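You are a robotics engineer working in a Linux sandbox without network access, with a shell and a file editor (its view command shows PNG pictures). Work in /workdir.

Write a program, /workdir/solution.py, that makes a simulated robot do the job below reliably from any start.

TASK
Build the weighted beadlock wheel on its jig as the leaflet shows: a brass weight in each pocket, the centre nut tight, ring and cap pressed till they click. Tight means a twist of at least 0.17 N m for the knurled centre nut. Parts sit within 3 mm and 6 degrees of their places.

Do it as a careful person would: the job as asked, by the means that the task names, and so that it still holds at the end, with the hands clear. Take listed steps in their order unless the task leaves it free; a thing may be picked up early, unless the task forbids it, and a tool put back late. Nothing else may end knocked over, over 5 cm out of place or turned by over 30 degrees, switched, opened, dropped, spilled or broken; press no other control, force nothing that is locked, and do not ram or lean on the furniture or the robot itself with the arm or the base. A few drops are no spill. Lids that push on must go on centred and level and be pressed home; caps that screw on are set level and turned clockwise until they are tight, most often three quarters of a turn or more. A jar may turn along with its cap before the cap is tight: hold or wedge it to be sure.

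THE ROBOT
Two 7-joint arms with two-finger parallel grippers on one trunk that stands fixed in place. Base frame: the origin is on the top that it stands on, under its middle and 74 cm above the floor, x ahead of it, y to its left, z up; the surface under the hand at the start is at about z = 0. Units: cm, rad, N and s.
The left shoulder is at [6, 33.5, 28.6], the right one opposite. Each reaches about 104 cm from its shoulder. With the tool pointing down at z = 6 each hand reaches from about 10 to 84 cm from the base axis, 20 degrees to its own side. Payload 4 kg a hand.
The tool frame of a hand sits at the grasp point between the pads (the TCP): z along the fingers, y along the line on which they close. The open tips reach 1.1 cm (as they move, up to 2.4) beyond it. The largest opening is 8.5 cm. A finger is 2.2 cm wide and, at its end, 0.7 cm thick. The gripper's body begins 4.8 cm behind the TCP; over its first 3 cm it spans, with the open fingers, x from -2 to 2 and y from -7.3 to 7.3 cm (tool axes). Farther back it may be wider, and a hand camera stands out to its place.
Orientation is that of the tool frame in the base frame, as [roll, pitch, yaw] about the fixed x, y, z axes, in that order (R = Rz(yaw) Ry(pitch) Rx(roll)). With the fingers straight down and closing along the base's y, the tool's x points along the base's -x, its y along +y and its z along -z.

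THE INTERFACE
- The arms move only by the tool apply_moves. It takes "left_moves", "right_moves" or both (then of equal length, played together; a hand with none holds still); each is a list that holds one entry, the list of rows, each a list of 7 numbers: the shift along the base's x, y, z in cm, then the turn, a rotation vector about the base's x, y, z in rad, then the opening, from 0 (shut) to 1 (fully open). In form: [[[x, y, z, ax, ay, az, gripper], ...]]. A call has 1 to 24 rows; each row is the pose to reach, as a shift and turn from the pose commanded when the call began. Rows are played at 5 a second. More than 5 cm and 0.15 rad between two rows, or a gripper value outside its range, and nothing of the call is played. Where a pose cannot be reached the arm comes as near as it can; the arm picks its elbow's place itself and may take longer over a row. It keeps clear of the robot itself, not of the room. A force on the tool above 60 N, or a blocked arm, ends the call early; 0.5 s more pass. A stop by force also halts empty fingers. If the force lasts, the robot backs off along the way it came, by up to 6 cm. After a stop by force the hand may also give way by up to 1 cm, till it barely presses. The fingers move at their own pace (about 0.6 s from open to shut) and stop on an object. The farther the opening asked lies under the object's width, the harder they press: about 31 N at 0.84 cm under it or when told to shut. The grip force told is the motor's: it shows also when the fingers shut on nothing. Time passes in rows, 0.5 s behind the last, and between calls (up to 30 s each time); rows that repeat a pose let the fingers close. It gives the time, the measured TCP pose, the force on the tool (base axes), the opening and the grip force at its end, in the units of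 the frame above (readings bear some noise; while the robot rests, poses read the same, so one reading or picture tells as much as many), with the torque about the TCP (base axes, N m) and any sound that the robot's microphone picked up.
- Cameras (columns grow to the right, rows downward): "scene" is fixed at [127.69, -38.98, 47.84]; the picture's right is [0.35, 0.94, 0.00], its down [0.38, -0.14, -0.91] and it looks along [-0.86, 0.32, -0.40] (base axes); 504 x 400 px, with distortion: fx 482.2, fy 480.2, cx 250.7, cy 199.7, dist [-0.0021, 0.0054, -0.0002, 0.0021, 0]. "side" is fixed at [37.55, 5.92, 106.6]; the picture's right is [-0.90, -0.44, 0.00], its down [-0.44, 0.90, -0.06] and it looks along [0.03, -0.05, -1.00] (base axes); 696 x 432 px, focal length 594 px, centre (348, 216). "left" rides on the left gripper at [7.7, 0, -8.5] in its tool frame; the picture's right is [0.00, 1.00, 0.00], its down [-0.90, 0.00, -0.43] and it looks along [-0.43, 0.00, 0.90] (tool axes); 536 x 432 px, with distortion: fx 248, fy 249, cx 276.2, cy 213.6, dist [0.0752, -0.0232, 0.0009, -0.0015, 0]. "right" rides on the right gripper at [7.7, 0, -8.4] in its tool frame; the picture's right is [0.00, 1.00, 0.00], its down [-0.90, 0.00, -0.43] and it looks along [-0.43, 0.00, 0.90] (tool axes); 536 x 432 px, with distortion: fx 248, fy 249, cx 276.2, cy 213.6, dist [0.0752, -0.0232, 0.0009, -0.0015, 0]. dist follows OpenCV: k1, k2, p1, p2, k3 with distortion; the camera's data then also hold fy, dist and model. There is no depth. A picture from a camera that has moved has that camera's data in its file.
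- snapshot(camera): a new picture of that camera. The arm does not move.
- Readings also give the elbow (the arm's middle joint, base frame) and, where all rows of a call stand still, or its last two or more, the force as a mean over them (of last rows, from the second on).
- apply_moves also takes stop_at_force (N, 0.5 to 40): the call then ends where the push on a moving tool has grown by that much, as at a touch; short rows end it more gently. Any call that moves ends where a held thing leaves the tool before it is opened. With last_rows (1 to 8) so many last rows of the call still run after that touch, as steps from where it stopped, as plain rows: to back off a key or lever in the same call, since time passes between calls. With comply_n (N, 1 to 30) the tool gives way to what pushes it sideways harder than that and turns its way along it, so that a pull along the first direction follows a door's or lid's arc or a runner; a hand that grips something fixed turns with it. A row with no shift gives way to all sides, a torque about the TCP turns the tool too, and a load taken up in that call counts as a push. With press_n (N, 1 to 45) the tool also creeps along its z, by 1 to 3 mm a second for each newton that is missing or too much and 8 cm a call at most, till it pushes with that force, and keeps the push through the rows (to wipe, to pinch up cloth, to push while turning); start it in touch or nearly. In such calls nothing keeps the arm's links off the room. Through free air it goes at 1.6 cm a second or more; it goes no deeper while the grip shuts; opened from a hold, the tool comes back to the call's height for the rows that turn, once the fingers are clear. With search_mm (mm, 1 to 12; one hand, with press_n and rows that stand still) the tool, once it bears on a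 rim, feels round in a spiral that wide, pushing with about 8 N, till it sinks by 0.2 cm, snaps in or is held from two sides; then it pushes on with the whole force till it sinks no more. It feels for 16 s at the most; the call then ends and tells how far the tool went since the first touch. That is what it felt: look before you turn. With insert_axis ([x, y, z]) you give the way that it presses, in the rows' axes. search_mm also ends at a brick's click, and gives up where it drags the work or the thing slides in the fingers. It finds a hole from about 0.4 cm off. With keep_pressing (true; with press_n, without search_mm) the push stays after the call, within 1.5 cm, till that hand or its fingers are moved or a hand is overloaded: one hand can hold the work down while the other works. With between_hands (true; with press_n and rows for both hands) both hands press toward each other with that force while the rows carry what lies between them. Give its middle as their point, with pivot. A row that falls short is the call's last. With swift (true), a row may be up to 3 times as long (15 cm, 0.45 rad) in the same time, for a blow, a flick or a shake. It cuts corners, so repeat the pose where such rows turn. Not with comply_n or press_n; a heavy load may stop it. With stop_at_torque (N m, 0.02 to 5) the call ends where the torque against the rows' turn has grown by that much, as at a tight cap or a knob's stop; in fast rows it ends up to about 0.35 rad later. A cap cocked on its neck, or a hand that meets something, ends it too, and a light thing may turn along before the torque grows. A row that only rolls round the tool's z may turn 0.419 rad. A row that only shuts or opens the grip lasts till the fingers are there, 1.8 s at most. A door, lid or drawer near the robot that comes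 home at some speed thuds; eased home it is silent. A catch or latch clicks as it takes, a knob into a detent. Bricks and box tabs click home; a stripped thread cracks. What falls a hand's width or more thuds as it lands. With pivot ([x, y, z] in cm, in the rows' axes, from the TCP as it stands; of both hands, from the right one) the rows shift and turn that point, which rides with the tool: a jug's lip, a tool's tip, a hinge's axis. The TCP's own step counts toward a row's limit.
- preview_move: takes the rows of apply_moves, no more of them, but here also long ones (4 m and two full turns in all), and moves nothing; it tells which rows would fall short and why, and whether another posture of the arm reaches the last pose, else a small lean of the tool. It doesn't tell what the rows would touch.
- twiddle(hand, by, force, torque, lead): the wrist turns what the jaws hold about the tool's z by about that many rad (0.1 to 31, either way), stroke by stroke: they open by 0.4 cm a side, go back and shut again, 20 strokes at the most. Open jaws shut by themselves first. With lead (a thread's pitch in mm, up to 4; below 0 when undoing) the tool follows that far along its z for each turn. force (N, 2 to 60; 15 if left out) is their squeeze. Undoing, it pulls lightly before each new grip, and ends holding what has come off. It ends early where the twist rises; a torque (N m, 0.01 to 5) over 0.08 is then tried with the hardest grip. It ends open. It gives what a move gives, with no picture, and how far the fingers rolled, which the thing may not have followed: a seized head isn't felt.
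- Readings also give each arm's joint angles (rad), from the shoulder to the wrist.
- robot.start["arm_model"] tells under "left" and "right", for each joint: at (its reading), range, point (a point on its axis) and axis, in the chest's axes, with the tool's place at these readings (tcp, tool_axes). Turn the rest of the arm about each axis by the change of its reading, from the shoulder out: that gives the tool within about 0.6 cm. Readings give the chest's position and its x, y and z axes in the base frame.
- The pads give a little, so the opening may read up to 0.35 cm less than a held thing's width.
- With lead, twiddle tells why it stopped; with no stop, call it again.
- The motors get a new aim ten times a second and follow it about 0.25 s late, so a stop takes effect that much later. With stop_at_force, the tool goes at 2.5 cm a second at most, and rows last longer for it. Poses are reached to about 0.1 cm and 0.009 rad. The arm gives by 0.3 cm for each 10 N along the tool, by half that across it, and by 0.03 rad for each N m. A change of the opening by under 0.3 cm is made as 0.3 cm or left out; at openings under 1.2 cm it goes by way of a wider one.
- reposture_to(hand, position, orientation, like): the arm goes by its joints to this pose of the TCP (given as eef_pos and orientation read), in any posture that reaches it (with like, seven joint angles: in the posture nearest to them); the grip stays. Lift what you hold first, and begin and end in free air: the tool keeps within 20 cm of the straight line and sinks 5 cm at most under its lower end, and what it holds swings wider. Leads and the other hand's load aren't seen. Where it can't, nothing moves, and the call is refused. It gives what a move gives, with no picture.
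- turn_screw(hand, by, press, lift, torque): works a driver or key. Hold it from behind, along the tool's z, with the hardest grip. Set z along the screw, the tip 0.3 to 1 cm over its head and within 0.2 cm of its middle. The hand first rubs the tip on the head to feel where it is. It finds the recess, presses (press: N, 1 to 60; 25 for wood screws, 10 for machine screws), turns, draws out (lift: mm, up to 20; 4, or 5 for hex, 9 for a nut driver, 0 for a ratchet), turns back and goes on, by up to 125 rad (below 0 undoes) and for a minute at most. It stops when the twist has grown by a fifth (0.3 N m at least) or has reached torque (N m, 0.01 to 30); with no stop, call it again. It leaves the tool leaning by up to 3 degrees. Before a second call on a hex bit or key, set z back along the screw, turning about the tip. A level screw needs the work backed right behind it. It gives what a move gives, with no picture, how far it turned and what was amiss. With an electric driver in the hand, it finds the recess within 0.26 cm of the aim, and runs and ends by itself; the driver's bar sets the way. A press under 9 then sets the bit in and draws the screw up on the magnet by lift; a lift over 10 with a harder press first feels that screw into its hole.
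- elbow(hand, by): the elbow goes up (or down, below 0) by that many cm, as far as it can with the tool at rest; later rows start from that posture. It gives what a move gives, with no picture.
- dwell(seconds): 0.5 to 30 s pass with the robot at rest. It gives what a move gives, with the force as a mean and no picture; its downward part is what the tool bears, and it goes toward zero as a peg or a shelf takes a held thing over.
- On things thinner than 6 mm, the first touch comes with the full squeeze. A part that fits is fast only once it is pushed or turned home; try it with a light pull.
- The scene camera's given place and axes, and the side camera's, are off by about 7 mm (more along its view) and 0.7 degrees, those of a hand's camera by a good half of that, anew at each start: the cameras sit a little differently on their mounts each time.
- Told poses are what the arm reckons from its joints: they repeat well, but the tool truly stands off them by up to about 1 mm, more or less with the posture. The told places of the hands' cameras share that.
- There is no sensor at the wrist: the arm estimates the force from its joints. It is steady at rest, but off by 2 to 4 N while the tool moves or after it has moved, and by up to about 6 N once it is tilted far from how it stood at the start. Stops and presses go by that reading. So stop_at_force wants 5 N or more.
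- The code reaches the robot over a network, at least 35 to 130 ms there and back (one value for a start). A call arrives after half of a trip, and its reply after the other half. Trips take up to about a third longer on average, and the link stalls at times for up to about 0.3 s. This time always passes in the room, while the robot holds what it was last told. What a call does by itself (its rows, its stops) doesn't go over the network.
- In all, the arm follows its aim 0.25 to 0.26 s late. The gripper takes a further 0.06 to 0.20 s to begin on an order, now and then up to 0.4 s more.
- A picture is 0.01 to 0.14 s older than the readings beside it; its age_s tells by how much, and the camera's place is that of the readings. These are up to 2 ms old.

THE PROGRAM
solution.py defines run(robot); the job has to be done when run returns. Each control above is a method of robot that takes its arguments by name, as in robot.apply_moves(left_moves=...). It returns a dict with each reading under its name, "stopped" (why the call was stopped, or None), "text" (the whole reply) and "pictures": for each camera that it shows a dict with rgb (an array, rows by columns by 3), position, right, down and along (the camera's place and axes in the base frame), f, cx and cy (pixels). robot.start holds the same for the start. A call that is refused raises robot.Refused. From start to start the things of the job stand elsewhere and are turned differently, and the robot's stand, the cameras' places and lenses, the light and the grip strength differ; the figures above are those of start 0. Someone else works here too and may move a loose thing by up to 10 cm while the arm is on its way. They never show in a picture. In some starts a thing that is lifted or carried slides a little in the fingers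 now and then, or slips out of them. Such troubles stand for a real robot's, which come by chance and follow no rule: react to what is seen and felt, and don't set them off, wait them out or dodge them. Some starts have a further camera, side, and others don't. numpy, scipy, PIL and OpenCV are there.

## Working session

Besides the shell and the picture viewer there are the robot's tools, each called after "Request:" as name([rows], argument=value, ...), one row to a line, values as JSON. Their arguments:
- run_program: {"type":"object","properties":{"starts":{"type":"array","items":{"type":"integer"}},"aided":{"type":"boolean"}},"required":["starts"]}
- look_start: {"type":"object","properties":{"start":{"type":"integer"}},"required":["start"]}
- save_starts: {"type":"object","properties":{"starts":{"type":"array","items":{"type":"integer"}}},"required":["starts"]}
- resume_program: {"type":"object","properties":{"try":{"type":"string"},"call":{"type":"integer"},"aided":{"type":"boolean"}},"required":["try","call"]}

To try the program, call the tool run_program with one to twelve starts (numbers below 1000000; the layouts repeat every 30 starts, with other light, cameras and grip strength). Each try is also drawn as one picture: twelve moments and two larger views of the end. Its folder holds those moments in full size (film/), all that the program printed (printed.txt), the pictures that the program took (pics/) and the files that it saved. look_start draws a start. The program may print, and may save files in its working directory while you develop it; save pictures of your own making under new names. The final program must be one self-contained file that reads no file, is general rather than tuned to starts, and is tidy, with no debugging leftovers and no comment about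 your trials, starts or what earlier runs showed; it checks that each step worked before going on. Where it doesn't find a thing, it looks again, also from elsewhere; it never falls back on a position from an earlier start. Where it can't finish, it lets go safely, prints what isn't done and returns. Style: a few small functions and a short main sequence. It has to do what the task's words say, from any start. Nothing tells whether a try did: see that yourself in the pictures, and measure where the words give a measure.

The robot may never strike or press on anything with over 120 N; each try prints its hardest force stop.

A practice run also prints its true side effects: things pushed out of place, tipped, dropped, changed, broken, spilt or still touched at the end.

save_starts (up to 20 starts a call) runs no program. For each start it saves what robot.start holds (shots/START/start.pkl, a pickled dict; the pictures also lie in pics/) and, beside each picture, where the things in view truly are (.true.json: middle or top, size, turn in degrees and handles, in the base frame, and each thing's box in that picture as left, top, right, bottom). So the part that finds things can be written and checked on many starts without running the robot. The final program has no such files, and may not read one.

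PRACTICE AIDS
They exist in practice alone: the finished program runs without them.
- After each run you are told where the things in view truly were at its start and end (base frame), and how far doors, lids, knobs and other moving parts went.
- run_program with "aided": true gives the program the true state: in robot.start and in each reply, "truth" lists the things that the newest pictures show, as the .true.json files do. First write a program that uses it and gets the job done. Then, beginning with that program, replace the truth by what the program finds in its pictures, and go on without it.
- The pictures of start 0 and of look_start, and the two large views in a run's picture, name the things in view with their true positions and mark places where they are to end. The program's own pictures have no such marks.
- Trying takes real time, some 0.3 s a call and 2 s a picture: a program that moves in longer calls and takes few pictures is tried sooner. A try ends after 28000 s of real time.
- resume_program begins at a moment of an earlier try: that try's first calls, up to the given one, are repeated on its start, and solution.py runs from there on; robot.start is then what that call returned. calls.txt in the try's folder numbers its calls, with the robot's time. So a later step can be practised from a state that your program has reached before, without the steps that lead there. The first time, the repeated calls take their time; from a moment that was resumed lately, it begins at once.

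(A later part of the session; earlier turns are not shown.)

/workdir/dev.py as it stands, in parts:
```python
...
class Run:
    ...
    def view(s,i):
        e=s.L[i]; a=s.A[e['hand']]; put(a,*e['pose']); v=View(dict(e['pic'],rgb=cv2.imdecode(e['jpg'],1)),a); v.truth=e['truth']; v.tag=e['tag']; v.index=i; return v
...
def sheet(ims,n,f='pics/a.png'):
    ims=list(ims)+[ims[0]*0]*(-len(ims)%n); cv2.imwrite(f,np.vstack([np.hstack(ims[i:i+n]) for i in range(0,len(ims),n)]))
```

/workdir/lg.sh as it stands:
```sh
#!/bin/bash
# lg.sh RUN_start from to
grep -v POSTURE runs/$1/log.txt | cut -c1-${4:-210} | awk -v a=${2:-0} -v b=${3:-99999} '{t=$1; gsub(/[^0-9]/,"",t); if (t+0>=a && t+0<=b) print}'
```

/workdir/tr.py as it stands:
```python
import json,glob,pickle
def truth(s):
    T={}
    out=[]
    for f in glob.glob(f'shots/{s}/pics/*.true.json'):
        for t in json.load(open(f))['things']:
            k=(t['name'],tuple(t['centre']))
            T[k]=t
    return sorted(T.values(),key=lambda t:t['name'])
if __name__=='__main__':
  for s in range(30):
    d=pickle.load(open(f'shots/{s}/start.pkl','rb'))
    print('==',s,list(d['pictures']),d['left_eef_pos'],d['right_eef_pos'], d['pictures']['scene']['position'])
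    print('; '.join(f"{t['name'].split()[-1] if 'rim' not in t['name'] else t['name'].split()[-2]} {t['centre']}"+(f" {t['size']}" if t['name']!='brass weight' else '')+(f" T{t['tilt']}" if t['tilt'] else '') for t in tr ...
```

```bash
cd /workdir; ./lg.sh 038_start240 150 9999 200 | grep -v "stock\|== " | head -40; echo; grep -n "INJECT\|Trying\|Stopped" runs/038_start245/log.txt | cut -c1-150
```

```text
[155s c81 v34]   inspect weight[48.25 -3.5 ] -> weight[48.19 -3.52  0.8 ] q0.55 err[0.09 0.08 0.  ]
[165s c90 v36]   sight 0.00 q0.46 err[ 0.07 -0.01  0.  ] T1 o1.08
[166s c91 v36]   picked right rel-0.3 tilt0 off0 gap1.1 o1.08 load weight[0.02 0.   3.78] ax[ 0. -0. -1.] q0.00
[174s c94 v36]     ~  r  [46.0, -14.03, 3.78] F [-0.7, 0.9, 1.0] ['row 12: F'] 
[176s c96 v36]   put down weight[ 46. -14.   0.] q0.00
[184s c100 v38]   inspect hub[52.25  4.75] -> hub[52.77  4.67  0.  ] q0.31 err[0.17 0.07 0.  ]
[197s c109 v40]   sight -0.15 q0.22 err[ 0.23  0.08 -0.  ] o1.4
[199s c110 v40]   picked right rel0.0 tilt0 off0 gap1.1 o1.31 load hub[0.04 0.01 3.71] ax[ 0. -0. -1.] q0.00
[200s c112 v41]   sight 1.20 q0.06 err[0.17 0.03 5.76] o0.71
[200s c112 v41] Trying again, as the hub has slid in the fingers.
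[204s c115 v41]     ~  r  [52.33, -11.79, 9.34] F [0.0, 1.2, 1.2] ['row 3: F'] 
[206s c116 v41]     ~  r  [52.24, -11.78, 9.34] F [-1.0, 0.4, 0.9] ['row 4: F'] 
[207s c117 v41]     ~  r  [52.2, -11.8, 9.34] F [-0.8, 0.3, 0.5] ['row 4: F'] 
[209s c119 v41]   put down hub[ 52. -12.   0.] q0.00
[216s c123 v43]   inspect hub[ 52. -12.] -> hub[ 51.63 -11.82   0.  ] q0.31 err[0.13 0.08 0.  ]
[230s c131 v45]   sight -0.06 q0.22 err[ 0.17 -0.01  0.  ] o1.4
[232s c132 v45]   picked right rel0.0 tilt0 off0 gap1.1 o1.4 load hub[0.01 0.01 3.72] ax[-0. -0. -1.] q0.00
[234s c134 v45] INJECT hub [45.13 -4.43 13.15] d 0
[234s c134 v45] Trying again, as the hub was let go.
[316s c173 v61]    true odd: [('hub', [49.9, -1.9, 0.9], 97)]
[327s c177 v63]   inspect hub[50.75 -4.  ] -> hub[51.04 -5.57  1.32] ax[-0.28  0.95 -0.11] q0.38 err[ 0.05  0.04 -0.03] T97
[345s c181 v64] Trying again, as the hub has moved.
[354s c185 v66]   inspect hub[51.04 -5.57] -> hub[51.19 -5.48  1.32] ax[-0.28  0.95 -0.11] q0.35 err[ 0.2   0.14 -0.03] T97
[366s c188 v67] Trying again, as the hub has moved.
[375s c192 v69]   inspect hub[51.19 -5.48] -> hub[51.2  -5.48  1.32] ax[-0.28  0.95 -0.11] q0.34 err[ 0.2   0.14 -0.03] T97
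[387s c196 v70]     ~  r  [50.36, -2.62, 3.2] F [-2.2, 0.1, 2.3] ['row 6: F'] 
[388s c197 v70] Trying again, as the fingers met something beside the hub.
[394s c201 v72]   inspect hub[51.2  -5.48] -> hub[51.22 -5.48  1.32] ax[-0.28  0.95 -0.11] q0.33 err[ 0.22  0.14 -0.03] T97
[408s c206 v73]     ~  r  [50.07, -1.64, 3.42] F [-1.4, -1.4, -0.5] ['row 6: F'] 
[410s c207 v73] Trying again, as the fingers met something beside the hub.
[418s c211 v75]   inspect hub[51.22 -5.48] -> hub[51.2  -5.47  1.32] ax[-0.28  0.95 -0.11] q0.34 err[ 0.2   0.14 -0.03] T97
[431s c215 v76]     ~  r  [50.55, -3.17, 3.67] F [-1.4, 0.2, 1.4] ['row 6: F'] 
[432s c216 v76] Stopped, as the fingers met something beside the hub. Not done: hub, disc, inner rim, weight, plate, tyre, outer rim, ring, nut, cap.
[440s c219 v76] wall 577 cpu 55 MB 353

16:[206s c111 v40] INJECT hub [33.04 -4.35 12.49] d 3
17:[206s c111 v40] Trying again, as the hub was let go.
31:[355s c193 v65] INJECT disc [30.51 -5.2  14.23] d 0
32:[355s c193 v65] Trying again, as the disc was let go.
44:[493s c268 v89] INJECT disc [ 36.78 -10.15  11.87] d 8
45:[493s c268 v89] Trying again, as the disc was let go.
51:[594s c318 v109] INJECT disc [ 43.14 -14.52   8.72] d 16
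52:[594s c318 v109] Trying again, as the disc was let go.
60:[700s c372 v129] INJECT disc [32.37 -6.84 13.84] d 3
61:[700s c372 v129] Trying again, as the disc was let go.
117:[1028s c577 v187] Trying again, as something was in the way of the weight.
152:[1191s c686 v208] INJECT tyre [36.79  1.41 16.2 ] d 9
153:[1191s c686 v208] Trying again, as the tyre was let go.
161:[1297s c738 v229] Trying again, as the tyre has slid in the fingers.
167:[1330s c758 v233] Trying again, as the tyre slipped out of the fingers.
174:[1434s c812 v253] INJECT tyre [23.4   0.47 15.84] d 9
175:[1434s c812 v253] Trying again, as the tyre was let go.
223:[1907s c991 v294] Trying again, as the cap slipped out of the fingers.
230:[2022s c1042 v314] Trying again, as the cap slipped out of the fingers.
236:[2151s c1097 v334] INJECT cap [30.67 -5.06 19.42] d 0
237:[2151s c1097 v334] Trying again, as the cap was let go.
243:[2263s c1146 v355] Trying again, as the cap has moved.
246:[2281s c1152 v358] Trying again, as the cap has moved.
263:[2592s c1286 v415] Trying again, as the cap has moved.
283:[2901s c1421 v472] Stopped, as the cap has moved. Not done: cap.
```

```bash
cd /workdir; ./lg.sh 038_start245 990 1040 220 | cut -c1-220; ./lg.sh 038_start245 2130 2700 220 | grep -v "stock\|== "
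```

```text
[994s c554 v181]   lower [-0.04  0.03 -0.12]
[999s c558 v182]   pockets phase -27.5 filled [1 1 1 1 0 0] true [33.0]
[999s c558 v182] == weight
[1007s c562 v184]   inspect weight[49.68 15.61] -> weight[49.66 15.65  0.  ] q0.53 err[-0.04  0.05  0.  ]
[1019s c571 v186]   sight -0.03 q0.41 err[-0.07 -0.04  0.  ] T1 o1.08
[1021s c572 v186]   picked right rel0.0 tilt0 off0 gap1.1 o1.08 load weight[0.03 0.01 3.83] ax[-0.   -0.01 -1.  ] q0.00
[1024s c574 v187]   sight 0.06 q0.29 err[-0.07 -0.11 -0.05] T1 o1.08
[1026s c575 v187]     ~  r  [29.22, -5.77, 11.15] F [-1.0, -2.4, -0.7] ['row 8: F'] 
[1027s c576 v187]     ~  r  [29.19, -5.74, 11.16] F [-0.5, -2.1, -0.6] ['row 3: F'] 
[1028s c577 v187]     ~  r  [29.2, -5.72, 11.15] F [-2.6, -2.1, 2.0] ['row 3: F'] 
[1028s c577 v187] Trying again, as something was in the way of the weight.
[1037s c581 v187]     ~  r  [24.04, -12.04, 3.81] F [-2.4, -2.8, 2.3] ['row 10: F'] 
[1039s c583 v187]   put down weight[ 24. -12.   0.] q0.00
[1039s c583 v187] == weight
[2148s c1095 v334]   sight 0.00 q0.31 err[0.02 0.06 0.1 ] T1 o2.28
[2151s c1097 v334] INJECT cap [30.67 -5.06 19.42] d 0
[2151s c1097 v334] Trying again, as the cap was let go.
[2224s c1134 v350]    true odd: [('hub', [30.8, -0.4, 4.4], 35), ('disc', [30.5, -1.7, 2.4], 35), ('inner rim', [30.6, -1.0, 3.4], 35), ('tyre', [30.9, -0.3, 4.5], 35), ('plate', [31.1, 0.3, 5.2], 35), ('outer rim', [31.
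[2243s c1140 v352]   inspect cap[34.    3.25] -> None 
[2254s c1144 v354]   inspect cap[30.53 -5.03] -> cap[30.73 -0.11  9.28] ax[-0.45 -0.89  0.  ] q0.22 err[-1.14 -2.74  1.18] T35
[2263s c1146 v355] Trying again, as the cap has moved.
[2271s c1150 v357]   inspect cap[30.73 -0.11] -> cap[30.15 -0.77  1.93] ax[0.09 1.   0.  ] q0.24 err[-1.4  -2.27 -6.17] T35
[2281s c1152 v358] Trying again, as the cap has moved.
[2291s c1156 v360]   inspect cap[30.15 -0.77] -> None 
[2367s c1192 v376]    true odd: [('hub', [30.9, -0.3, 4.4], 35), ('disc', [30.5, -1.7, 2.4], 35), ('inner rim', [30.7, -1.0, 3.4], 35), ('tyre', [31.0, -0.2, 4.5], 35), ('plate', [31.1, 0.3, 5.2], 35), ('outer rim', [31.
[2387s c1198 v378]   inspect cap[34.    3.25] -> None 
[2466s c1235 v394]    true odd: [('hub', [30.9, -0.3, 4.4], 35), ('disc', [30.5, -1.7, 2.4], 35), ('inner rim', [30.7, -1.0, 3.4], 35), ('tyre', [31.0, -0.2, 4.5], 35), ('plate', [31.1, 0.3, 5.2], 35), ('outer rim', [31.
[2480s c1239 v396]   inspect cap[35.    2.25] -> None 
[2556s c1275 v412]    true odd: [('hub', [29.3, -0.5, 4.3], 35), ('disc', [29.9, -1.8, 2.3], 35), ('inner rim', [29.6, -1.1, 3.3], 35), ('tyre', [29.3, -0.4, 4.5], 35), ('plate', [29.0, 0.1, 5.2], 35), ('outer rim', [28.
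[2575s c1281 v414]   inspect cap[27.    2.75] -> cap[25.96  1.49  1.13] ax[0.69 0.73 0.  ] q0.21 err[-1.92  0.03 -6.97] T35
[2592s c1286 v415] Trying again, as the cap has moved.
[2598s c1290 v417]   inspect cap[25.96  1.49] -> None 
[2672s c1326 v433]    true odd: [('hub', [30.6, -0.3, 4.4], 35), ('disc', [30.3, -1.7, 2.4], 35), ('inner rim', [30.4, -1.0, 3.4], 35), ('tyre', [30.6, -0.2, 4.5], 35), ('plate', [30.7, 0.3, 5.2], 35), ('outer rim', [30.
[2692s c1332 v435]   inspect cap[33.75  3.25] -> None 
```

```bash
cd /workdir; cat > t_v.py <<'E'
import sys
exec(open('dev.py').read())
R=Run('runs/'+sys.argv[1]); ims=[]
for i in sys.argv[2:]:
    v=R.view(int(i)); ims.append(np.clip(255*(v.rgb/255.)**0.75,0,255).astype(np.uint8)[:,:,::-1].copy())
sheet(ims,3)
E
python t_v.py 038_start240 61 63 64 66 69 72
```

```text
(no output)
```

View /workdir/pics/a.png

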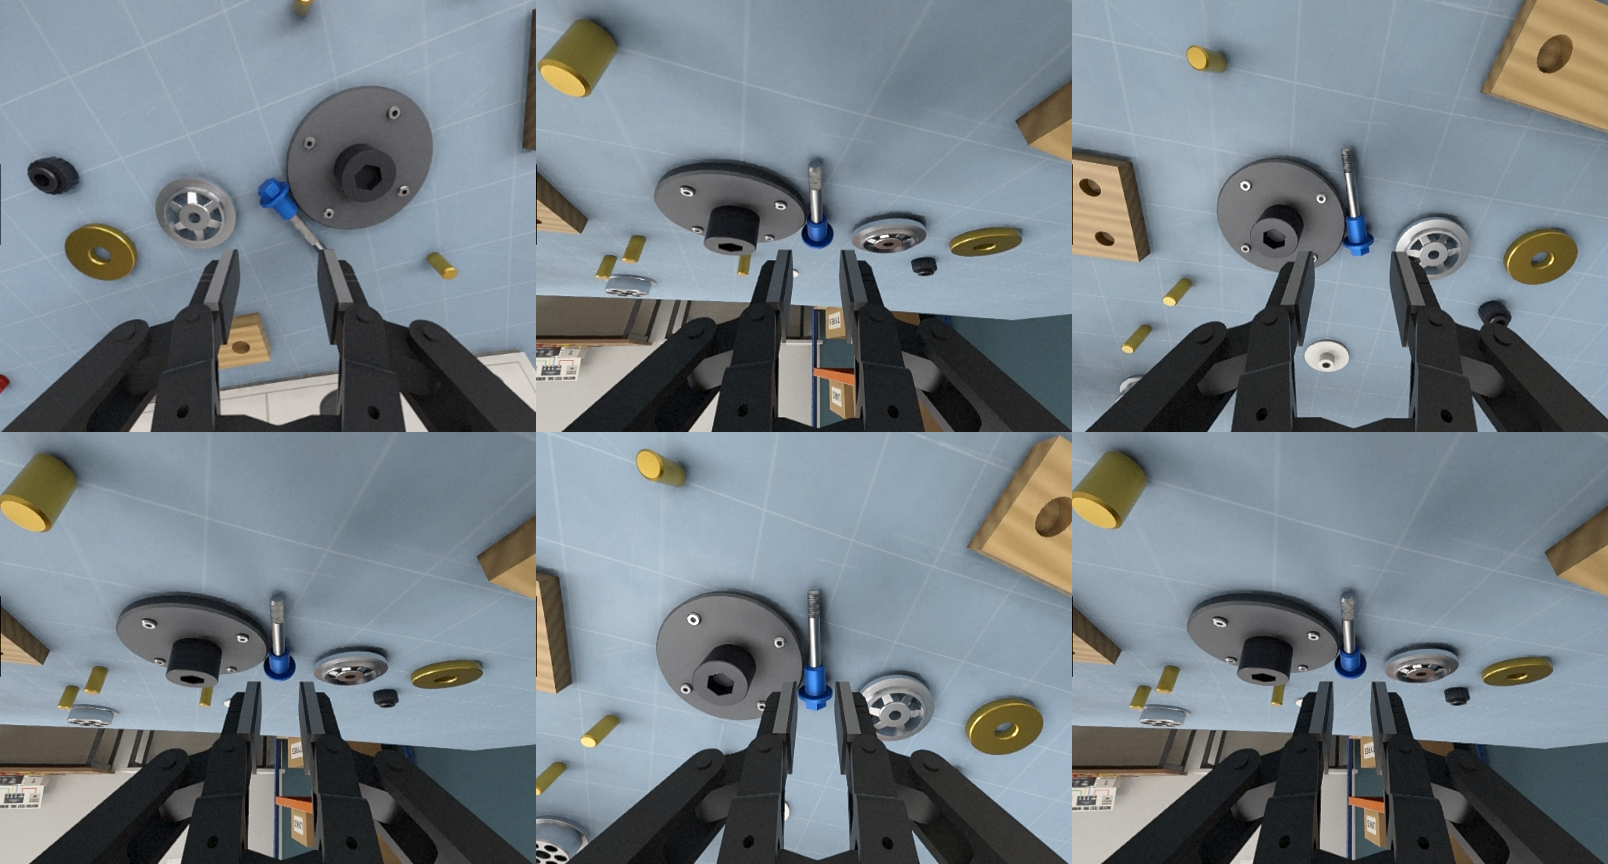

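```bash
cd /workdir; ./lg.sh 038_start245 1039 2150 200 | grep -v "stock\|== \|sight\|picked" | cut -c1-200 | tail -90
```

```text
[1039s c583 v187]   put down weight[ 24. -12.   0.] q0.00
[1046s c587 v189]   inspect weight[ 24. -12.] -> weight[ 24.07 -11.95   0.  ] q0.51 err[ 0.07 -0.05  0.  ]
[1067s c604 v192]     ~  r  [29.25, -5.84, 9.63] F [-1.1, -2.9, -1.8] ['row 6: F'] 
[1069s c606 v192]     ~  r  [29.24, -5.85, 9.64] F [-1.4, -3.3, -1.2] ['row 5: F'] 
[1071s c608 v192]     ~  r  [29.34, -5.87, 9.67] F [-4.7, -2.7, 0.2] ['row 4: F'] 
[1074s c610 v192]   lower [-0.14  0.02 -0.06]
[1077s c614 v193]   pockets phase -29.5 filled [1 1 1 1 1 0] true [31.0]
[1088s c619 v195]   inspect weight[16.25 21.  ] -> weight[16.25 20.96  0.  ] q0.46 err[-0.05 -0.04  0.  ]
[1115s c636 v198]     ~  r  [30.6, -6.59, 9.52] F [-1.5, -2.8, -2.8] ['row 6: F'] 
[1117s c638 v198]     ~  r  [30.52, -6.54, 9.53] F [-1.2, -1.4, -2.0] ['row 4: F'] 
[1119s c640 v198]     ~  r  [30.68, -6.53, 9.5] F [-5.1, -2.7, 0.7] ['row 4: F'] 
[1121s c642 v198]   lower [-0.13  0.11 -0.08]
[1125s c646 v199]   pockets phase -31.0 filled [1 1 1 1 1 1] true [29.0]
[1133s c650 v201]   inspect plate[45.83  3.95] -> plate[45.87  3.94  0.  ] q0.64 err[ 0.07 -0.06 -0.05]
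[1154s c666 v204]   lower [-0.01  0.05 -0.01]
[1156s c667 v204]     ~  r  [30.55, -4.93, 9.46] F [-1.7, -1.5, -0.8] ['row 4: F'] 
[1172s c674 v206]   inspect tyre[41.5 26. ] -> tyre[41.38 26.14  0.  ] q0.51 err[-0.02 -0.06 -0.03]
[1190s c685 v208]     ~  l  [36.77, 1.37, 16.19] F [1.0, -0.2, -0.5] ['heard: thud'] 
[1191s c686 v208] INJECT tyre [36.79  1.41 16.2 ] d 9
[1191s c686 v208] Trying again, as the tyre was let go.
[1267s c723 v224]    true odd: [('tyre', [36.7, 5.2, 2.5], 7)]
[1282s c728 v226]   inspect tyre[37.    5.25] -> tyre[36.9   5.16  0.  ] q0.32 err[ 0.2  -0.04 -0.64] T7
[1297s c738 v229] Trying again, as the tyre has slid in the fingers.
[1308s c743 v229]   put down tyre[16.  4.  0.] q0.00
[1315s c747 v231]   inspect tyre[16.  4.] -> tyre[15.67  3.85  0.  ] q0.51 err[-0.03 -0.05 -0.03]
[1329s c757 v233]     ~  r  [12.01, 4.76, 11.66] F [-0.5, -3.2, -2.1] ['row 4: the held thing left the tool'] 
[1330s c758 v233] Trying again, as the tyre slipped out of the fingers.
[1404s c795 v249]    true odd: []
[1419s c800 v251]   inspect tyre[13.75  3.75] -> tyre[13.44  3.74  0.  ] q0.50 err[-0.16 -0.06 -0.03]
[1434s c812 v253] INJECT tyre [23.4   0.47 15.84] d 9
[1434s c812 v253] Trying again, as the tyre was let go.
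[1508s c849 v269]    true odd: []
[1522s c854 v271]   inspect tyre[17.25  2.75] -> tyre[17.13  2.8   0.  ] q0.51 err[ 0.03 -0.   -0.03]
[1549s c872 v274]     ~  r  [33.45, -7.48, 10.68] F [-1.0, -3.3, -2.1] ['row 4: F'] 
[1552s c874 v274]   lower [ 0.   -0.    0.01]
[1553s c875 v274]     ~  r  [33.42, -7.48, 9.48] F [-1.0, -2.0, -0.5] ['row 3: F'] 
[1563s c881 v276]   inspect outer rim[18.5 -7.5] -> outer rim[18.73 -7.38  0.  ] q0.46 err[0.03 0.02 0.01]
[1588s c898 v279]     ~  r  [30.46, -5.01, 10.21] F [-1.8, -3.4, -0.2] ['row 14: F'] 
[1588s c898 v279]   lower [-0.06  0.03  0.25]
[1590s c899 v279]     ~  r  [30.48, -4.99, 10.21] F [-0.3, -2.8, -1.3] ['row 4: F'] 
[1600s c905 v281]   inspect ring[ 38.25 -30.5 ] -> ring[ 38.08 -30.42   2.2 ] q0.57 err[ 0.08 -0.02 -0.05]
[1621s c920 v284]   lower [-0.03  0.03  0.05]
[1622s c921 v284]     ~  r  [30.54, -4.94, 10.61] F [-1.6, -2.7, -0.8] ['row 4: F'] 
[1629s c926 v284]     ~  r  [30.54, -5.01, 11.41] F [-1.7, -1.7, -0.9] ['row 10: F'] 
[1631s c927 v284]     ~  r {'press_n': 22} [30.62, -4.9, 11.31] F [-3.9, -6.3, 22.1] ['heard: snap'] 
[1632s c928 v284]     ~  r  [30.51, -5.02, 13.02] F [-3.0, -4.3, -5.6] ['row 2: the held thing left the tool'] 
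[1641s c933 v286]   inspect nut[44.75 -9.  ] -> nut[44.7  -8.85  0.  ] q0.43 err[-0.    0.05 -0.04]
[1661s c950 v289]     ~  r  [30.52, -5.01, 12.33] F [-1.2, -1.6, -2.1] ['row 5: F'] 
[1661s c950 v289]   lower [-0.01  0.05  0.02]
[1662s c951 v289]     ~  r  [30.52, -5.0, 12.33] F [-1.1, -2.0, -2.0] ['row 3: F'] 
[1711s c952 v289]     ~ twiddle r {'by': 12.5, 'lead': 1.25, 'force': 15, 'torque': 0.25} [30.53, -4.94, 12.12] F [-1.6, -3.5, -1.1] ['fingers rolled: 12.497', 'strokes: 5'] 
[1771s c955 v289]     ~ twiddle r {'by': 12.5, 'lead': 1.25, 'force': 15, 'torque': 0.25} [30.5, -4.97, 11.88] F [-1.0, -3.7, -0.9] ['fingers rolled: 12.497', 'strokes: 5'] 
[1830s c958 v289]     ~ twiddle r {'by': 12.5, 'lead': 1.25, 'force': 15, 'torque': 0.25} [30.52, -5.01, 11.66] F [-1.9, -3.0, -1.2] ['fingers rolled: 12.497', 'strokes: 5'] 
[1847s c961 v289]     ~ twiddle r {'by': 12.5, 'lead': 1.25, 'force': 15, 'torque': 0.25} [30.53, -4.99, 11.65] F [-2.4, -2.8, -3.4] ['fingers rolled: 0.663', 'strokes: 2', 'stopped: the twist at the 
[1862s c964 v289]     ~ twiddle r {'by': 12.5, 'lead': 1.25, 'force': 15, 'torque': 0.29} [30.53, -5.0, 11.64] F [-1.6, -2.1, -0.8] ['fingers rolled: 0.471', 'strokes: 2', 'stopped: the twist at the w
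[1884s c973 v291]   inspect cap[ 19.   -14.75] -> cap[ 18.99 -14.78   0.  ] q0.51 err[-0.11  0.02  0.  ]
[1905s c990 v294]     ~  l  [30.47, -5.05, 13.61] F [1.4, -1.2, -0.7] ['heard: snap', 'row 1: the held thing left the tool'] 
[1907s c991 v294] Trying again, as the cap slipped out of the fingers.
[1981s c1028 v310]    true odd: []
[1994s c1032 v312]   inspect cap[30.53 -5.03] -> cap[30.52 -5.   10.2 ] q0.45 err[0.02 0.   0.1 ]
[2021s c1041 v314]     ~  r  [30.54, -4.88, 18.18] F [-0.5, -2.0, -5.0] ['row 4: the held thing left the tool'] 
[2022s c1042 v314] Trying again, as the cap slipped out of the fingers.
[2096s c1079 v330]    true odd: []
[2111s c1084 v332]   inspect cap[30.53 -5.03] -> cap[30.39 -5.14 10.2 ] q0.46 err[-0.11 -0.14  0.1 ]
```

```bash
cd /workdir; grep -v "stock\|== \|POSTURE" runs/038_start242/log.txt | cut -c1-190 | tail -32; echo; grep -v "stock\|== \|POSTURE" runs/038_start244/log.txt | cut -c1-190 | tail -24; grep -h "snap" runs/03*/log.txt | sed 's/.*~ *//; s/\[[-0-9., ]*\] F \[[-0-9., ]*\]//' | cut -c3- | sort | uniq -c
```

```text
[1292s c675 v199]   sight 0.06 q0.39 err[-0.09  0.06  0.04] o1.08
[1298s c680 v199]     ~  r  [26.64, 3.93, 9.58] F [-0.6, 0.0, 0.4] ['row 5: F'] 
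[1300s c682 v199]     ~  r  [26.44, 3.92, 9.57] F [-0.2, -0.6, 0.5] ['row 4: F'] 
[1303s c684 v199]     ~  r  [26.67, 3.77, 9.57] F [-0.4, -1.5, 0.5] ['row 5: F'] 
[1305s c686 v199]     ~  r  [26.38, 3.89, 9.56] F [-1.3, -1.2, 0.1] ['row 5: F'] 
[1307s c688 v199]     ~  r  [26.64, 3.74, 9.55] F [-1.8, -0.2, 0.7] ['row 4: F'] 
[1310s c690 v199]   lower [-0.04  0.2  -0.1 ]
[1313s c694 v200]   pockets phase 15.5 filled [1 1 1 1 1 1] true [16.0]
[1321s c698 v202]   inspect plate[35.71  8.26] -> plate[35.72  8.27  0.  ] q0.68 err[-0.08 -0.03 -0.05]
[1331s c707 v204]   sight -0.03 q0.34 err[-0.03 -0.05 -0.05] o1.6
[1333s c708 v204]   picked right rel0.0 tilt0 off0 gap1.1 o1.6 load plate[0.01 0.   2.88] ax[ 0. -0. -1.] q0.00
[1336s c710 v204] INJECT plate [25.48  4.91 14.8 ] d 0
[1336s c710 v204] Trying again, as the plate was let go.
[1408s c747 v220]    true odd: []
[1427s c753 v222]   inspect plate[ 16.  -20.5] -> plate[ 15.3  -20.99   0.  ] q0.23 err[-10.1  -25.99  -6.65]
[1438s c758 v223]     ~  l  [15.54, -21.17, 3.83] F [-1.4, -1.2, 0.1] ['row 6: F'] 
[1439s c759 v223] Trying again, as the fingers met something beside the plate.
[1452s c764 v225]   inspect plate[ 15.3  -20.99] -> plate[ 15.68 -21.06   0.43] ax[ 0.08 -0.21  0.97] q0.34 err[ -9.68 -26.17  -6.23]
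[1464s c769 v226]     ~  l  [15.83, -21.63, 3.86] F [0.2, -0.1, 1.2] ['row 6: F'] 
[1465s c770 v226] Trying again, as the fingers met something beside the plate.
[1472s c774 v228]   inspect plate[ 15.68 -21.06] -> plate[ 15.08 -20.75   0.  ] q0.33 err[-10.32 -25.75  -6.65]
[1482s c778 v229]     ~  l  [15.12, -20.62, 3.86] F [-0.8, -2.9, 0.3] ['row 5: F'] 
[1483s c779 v229] Trying again, as the fingers met something beside the plate.
[1495s c784 v231]   inspect plate[ 15.08 -20.75] -> plate[ 15.91 -20.97   0.  ] q0.28 err[ -9.49 -25.97  -6.65]
[1507s c789 v232]     ~  l  [16.09, -20.91, 3.87] F [0.1, -1.9, 1.1] ['row 5: F'] 
[1508s c790 v232] Trying again, as the fingers met something beside the plate.
[1516s c795 v234]   inspect plate[ 15.91 -20.97] -> plate[ 15.96 -21.28   0.  ] q0.22 err[ -9.44 -26.28  -6.65]
[1529s c800 v235]     ~  l  [15.71, -21.42, 3.87] F [-2.7, -0.1, -0.2] ['row 6: F'] 
[1530s c801 v235] Trying again, as the fingers met something beside the plate.
[1536s c805 v237]   inspect plate[ 15.96 -21.28] -> plate[ 15.59 -20.39   0.73] ax[-0.08 -0.25  0.96] q0.34 err[ -9.85 -25.53  -5.94]
[1536s c805 v237] Stopped, as the plate cannot be gripped where it is. Not done: plate, tyre, outer rim, ring, nut, cap.
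[1549s c808 v237] wall 1859 cpu 161 MB 398

[712s c408 v114]   sight -0.06 q0.33 err[-0.04 -0.01 -0.05] o1.56
[714s c409 v114]   picked right rel0.0 tilt0 off0 gap1.1 o1.56 load plate[ 0.01 -0.    2.93] ax[-0.  0. -1.] q0.00
[717s c411 v114] INJECT plate [30.44  0.06 14.86] d 0
[717s c411 v114] Trying again, as the plate was let go.
[791s c448 v130]    true odd: [('plate', [26.3, 8.6, 0.7], 171)]
[804s c452 v132]   inspect plate[26.   8.5] -> plate[26.29  8.68  0.93] ax[-0.01 -0.16  0.99] q0.50 err[-0.02 -0.    0.78] T171
[816s c462 v133] Trying again, as the fingers missed the plate.
[892s c499 v149]    true odd: [('plate', [26.3, 8.6, 0.7], 171)]
[908s c504 v151]   inspect plate[26.   8.5] -> plate[26.23  8.56  0.82] q0.46 err[-0.07 -0.04  0.67] T171
[923s c514 v152] Trying again, as the fingers missed the plate.
[998s c551 v168]    true odd: [('plate', [27.0, 8.8, 0.7], 170)]
[1012s c555 v170]   inspect plate[26.75  8.75] -> plate[26.98  8.9   0.91] ax[ 0.01 -0.16  0.99] q0.49 err[-0.02  0.01  0.75] T170
[1034s c565 v171] Trying again, as the fingers missed the plate.
[1111s c602 v187]    true odd: [('plate', [27.0, 8.8, 0.7], 170)]
[1125s c606 v189]   inspect plate[26.75  8.75] -> plate[26.99  8.86  0.94] ax[ 0.   -0.16  0.99] q0.48 err[-0.01 -0.02  0.78] T170
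[1137s c616 v190] Trying again, as the fingers missed the plate.
[1211s c653 v206]    true odd: [('plate', [27.0, 8.8, 0.7], 170)]
[1227s c658 v208]   inspect plate[26.75  8.75] -> plate[26.95  8.78  0.79] q0.42 err[-0.05 -0.02  0.64] T170
[1235s c662 v209]     ~  r  [26.9, 8.79, 3.85] F [-0.3, -0.8, 2.0] ['row 5: F'] 
[1236s c663 v209] Trying again, as the fingers met something beside the plate.
[1243s c667 v211]   inspect plate[26.95  8.78] -> plate[26.94  8.69  0.79] q0.44 err[-0.06 -0.11  0.64] T171
[1253s c671 v212]     ~  r  [26.88, 8.68, 3.86] F [0.7, -0.4, 2.6] ['row 5: F'] 
[1254s c672 v212] Stopped, as the fingers met something beside the plate. Not done: plate, tyre, outer rim, ring, nut, cap.
[1262s c675 v212] wall 1449 cpu 108 MB 382
      1   ['heard: snap', 'row 1: the held thing left the tool'] 
      1   ['heard: snap', 'row 7: F'] 
     16 {'press_n': 16}  ['heard: snap'] 
     20 {'press_n': 22}  ['heard: snap'] 
```

```bash
cd /workdir; grep -v "== \|POSTURE" runs/038_start241/log.txt | sed 's/stock.*nut/stock nut/' | cut -c1-190 | tail -22; grep "cal right" runs/038_start241/log.txt; echo; grep -v "== \|POSTURE" runs/038_start250/log.txt | cut -c1-170 | tail -16; echo; grep -B3 -A1 "weight cannot" runs/038_start242/log.txt | cut -c1-170 | head -30
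```

```text
[1260s c671 v220]   sight -0.03 q0.39 err[ 0.03  0.02 -0.  ] T1 o1.08
[1261s c672 v220]   picked left rel1.3 tilt0 off0 gap1.1 o1.08 load weight[-0.04  0.    3.82] ax[ 0. -0. -1.] q0.00
[1266s c674 v221]   sight -0.15 q0.44 err[-0.06 -0.03 -0.04] T1 o1.08
[1272s c679 v221]   lower [-0.   -0.04 -0.15]
[1276s c683 v222]   pockets phase 3.0 filled [1 1 1 1 1 0] true [3.0]
[1347s c719 v238] stock nut[ 23. -24.]0.91 weight[ 29. -18.]0.33
[1347s c719 v238]    true odd: [('disc', [30.5, -15.0, 3.7], 180), ('weight', [29.0, -15.0, 5.5], 180), ('weight', [32.2, -13.7, 1.4], 90)]
[1366s c724 v240]   inspect weight[ 29.25 -17.75] -> None 
[1375s c728 v242]   inspect weight[ 31. -18.] -> None 
[1382s c732 v244]   inspect weight[ 33.75 -16.5 ] -> None 
[1460s c769 v260] stock nut[ 23. -24.]0.87 weight[ 31. -18.]0.20
[1460s c769 v260]    true odd: [('disc', [30.5, -15.0, 3.7], 180), ('weight', [29.0, -15.0, 5.5], 180), ('weight', [32.2, -13.7, 1.4], 90)]
[1479s c775 v262]   inspect weight[ 31.25 -18.5 ] -> None 
[1495s c781 v264]   inspect weight[ 32.75 -31.  ] -> None 
[1505s c785 v266]   inspect weight[ 33.25 -13.5 ] -> None 
[1576s c820 v282] stock nut[ 23. -24.]0.91 weight[ 29. -18.]0.30
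[1576s c820 v282]    true odd: [('disc', [30.5, -15.0, 3.7], 180), ('weight', [29.0, -15.0, 5.5], 180), ('weight', [32.2, -13.7, 1.4], 90)]
[1594s c825 v284]   inspect weight[ 29.25 -17.75] -> None 
[1603s c829 v286]   inspect weight[ 31. -18.] -> None 
[1611s c833 v288]   inspect weight[ 33.75 -16.5 ] -> None 
[1611s c833 v288] Stopped, as the weight was not found. Not done: weight, plate, tyre, outer rim, ring, nut, cap.
[1618s c834 v288] wall 1781 cpu 158 MB 431
[151s c79 v32] cal right [-0.08  0.24 -0.02  0.35  0.28  0.64] [ 30.56 -14.93   0.  ]

[1325s c722 v200] stock ring[52. -6.]0.20 cap[ 68. -24.]0.65 nut[62. -7.]0.89
[1325s c722 v200]    true odd: [('ring', [48.9, -3.3, 8.7], 16)]
[1336s c726 v202]   inspect ring[52.  -5.5] -> None 
[1345s c730 v204]   inspect ring[51.25 -1.5 ] -> None 
[1360s c735 v206]   inspect ring[ 68.75 -21.5 ] -> None 
[1451s c774 v222] stock ring[52. -3.]0.20 cap[ 68. -24.]0.80 nut[62. -7.]0.85
[1451s c774 v222]    true odd: [('ring', [48.9, -3.3, 8.7], 16)]
[1464s c779 v224]   inspect ring[52.5  -2.75] -> None 
[1480s c784 v226]   inspect ring[ 71.  -23.5] -> None 
[1490s c788 v228]   inspect ring[ 68.   -26.25] -> None 
[1577s c826 v244] stock ring[52. -5.]0.20 cap[ 68. -24.]0.63 nut[62. -7.]0.89
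[1577s c826 v244]    true odd: [('ring', [48.9, -3.3, 8.7], 16)]
[1587s c830 v246]   inspect ring[52.   -5.25] -> None 
[1598s c835 v248]   inspect ring[51.25 -1.25] -> None 
[1598s c835 v248] Stopped, as the ring was not found. Not done: ring, nut, cap.
[1606s c837 v248] wall 1859 cpu 157 MB 419

[542s c290 v86]   pockets phase 14.5 filled [1 1 0 0 0 0] true [15.0]
[542s c290 v86] == weight
[548s c294 v88]   inspect weight[24.75  7.5 ] -> weight[27.15  4.53  0.3 ] q0.36 err[ 0.15 -0.87 -4.1 ]
[548s c294 v88] Trying again, as the weight cannot be gripped where it is.
[548s c294 v88] == weight
--
[617s c332 v96]   pockets phase 13.5 filled [1 1 1 0 0 0] true [15.0]
[617s c332 v96] == weight
[627s c337 v98]   inspect weight[27.06  4.79] -> weight[27.03  5.7   1.2 ] q0.20 err[ 0.03  0.3  -3.2 ]
[627s c337 v98] Trying again, as the weight cannot be gripped where it is.
[627s c337 v98] == weight
[654s c344 v100]   inspect weight[27.03  5.7 ] -> weight[25.77  6.42  0.8 ] q0.25 err[-0.13 -0.08 -3.6 ]
[654s c344 v100] Trying again, as the weight cannot be gripped where it is.
[654s c344 v100] == weight
[670s c349 v102]   inspect weight[25.77  6.42] -> weight[25.81  6.46  1.2 ] q0.44 err[-0.09 -0.04 -3.2 ]
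[670s c349 v102] Trying again, as the weight cannot be gripped where it is.
[670s c349 v102] == weight
```

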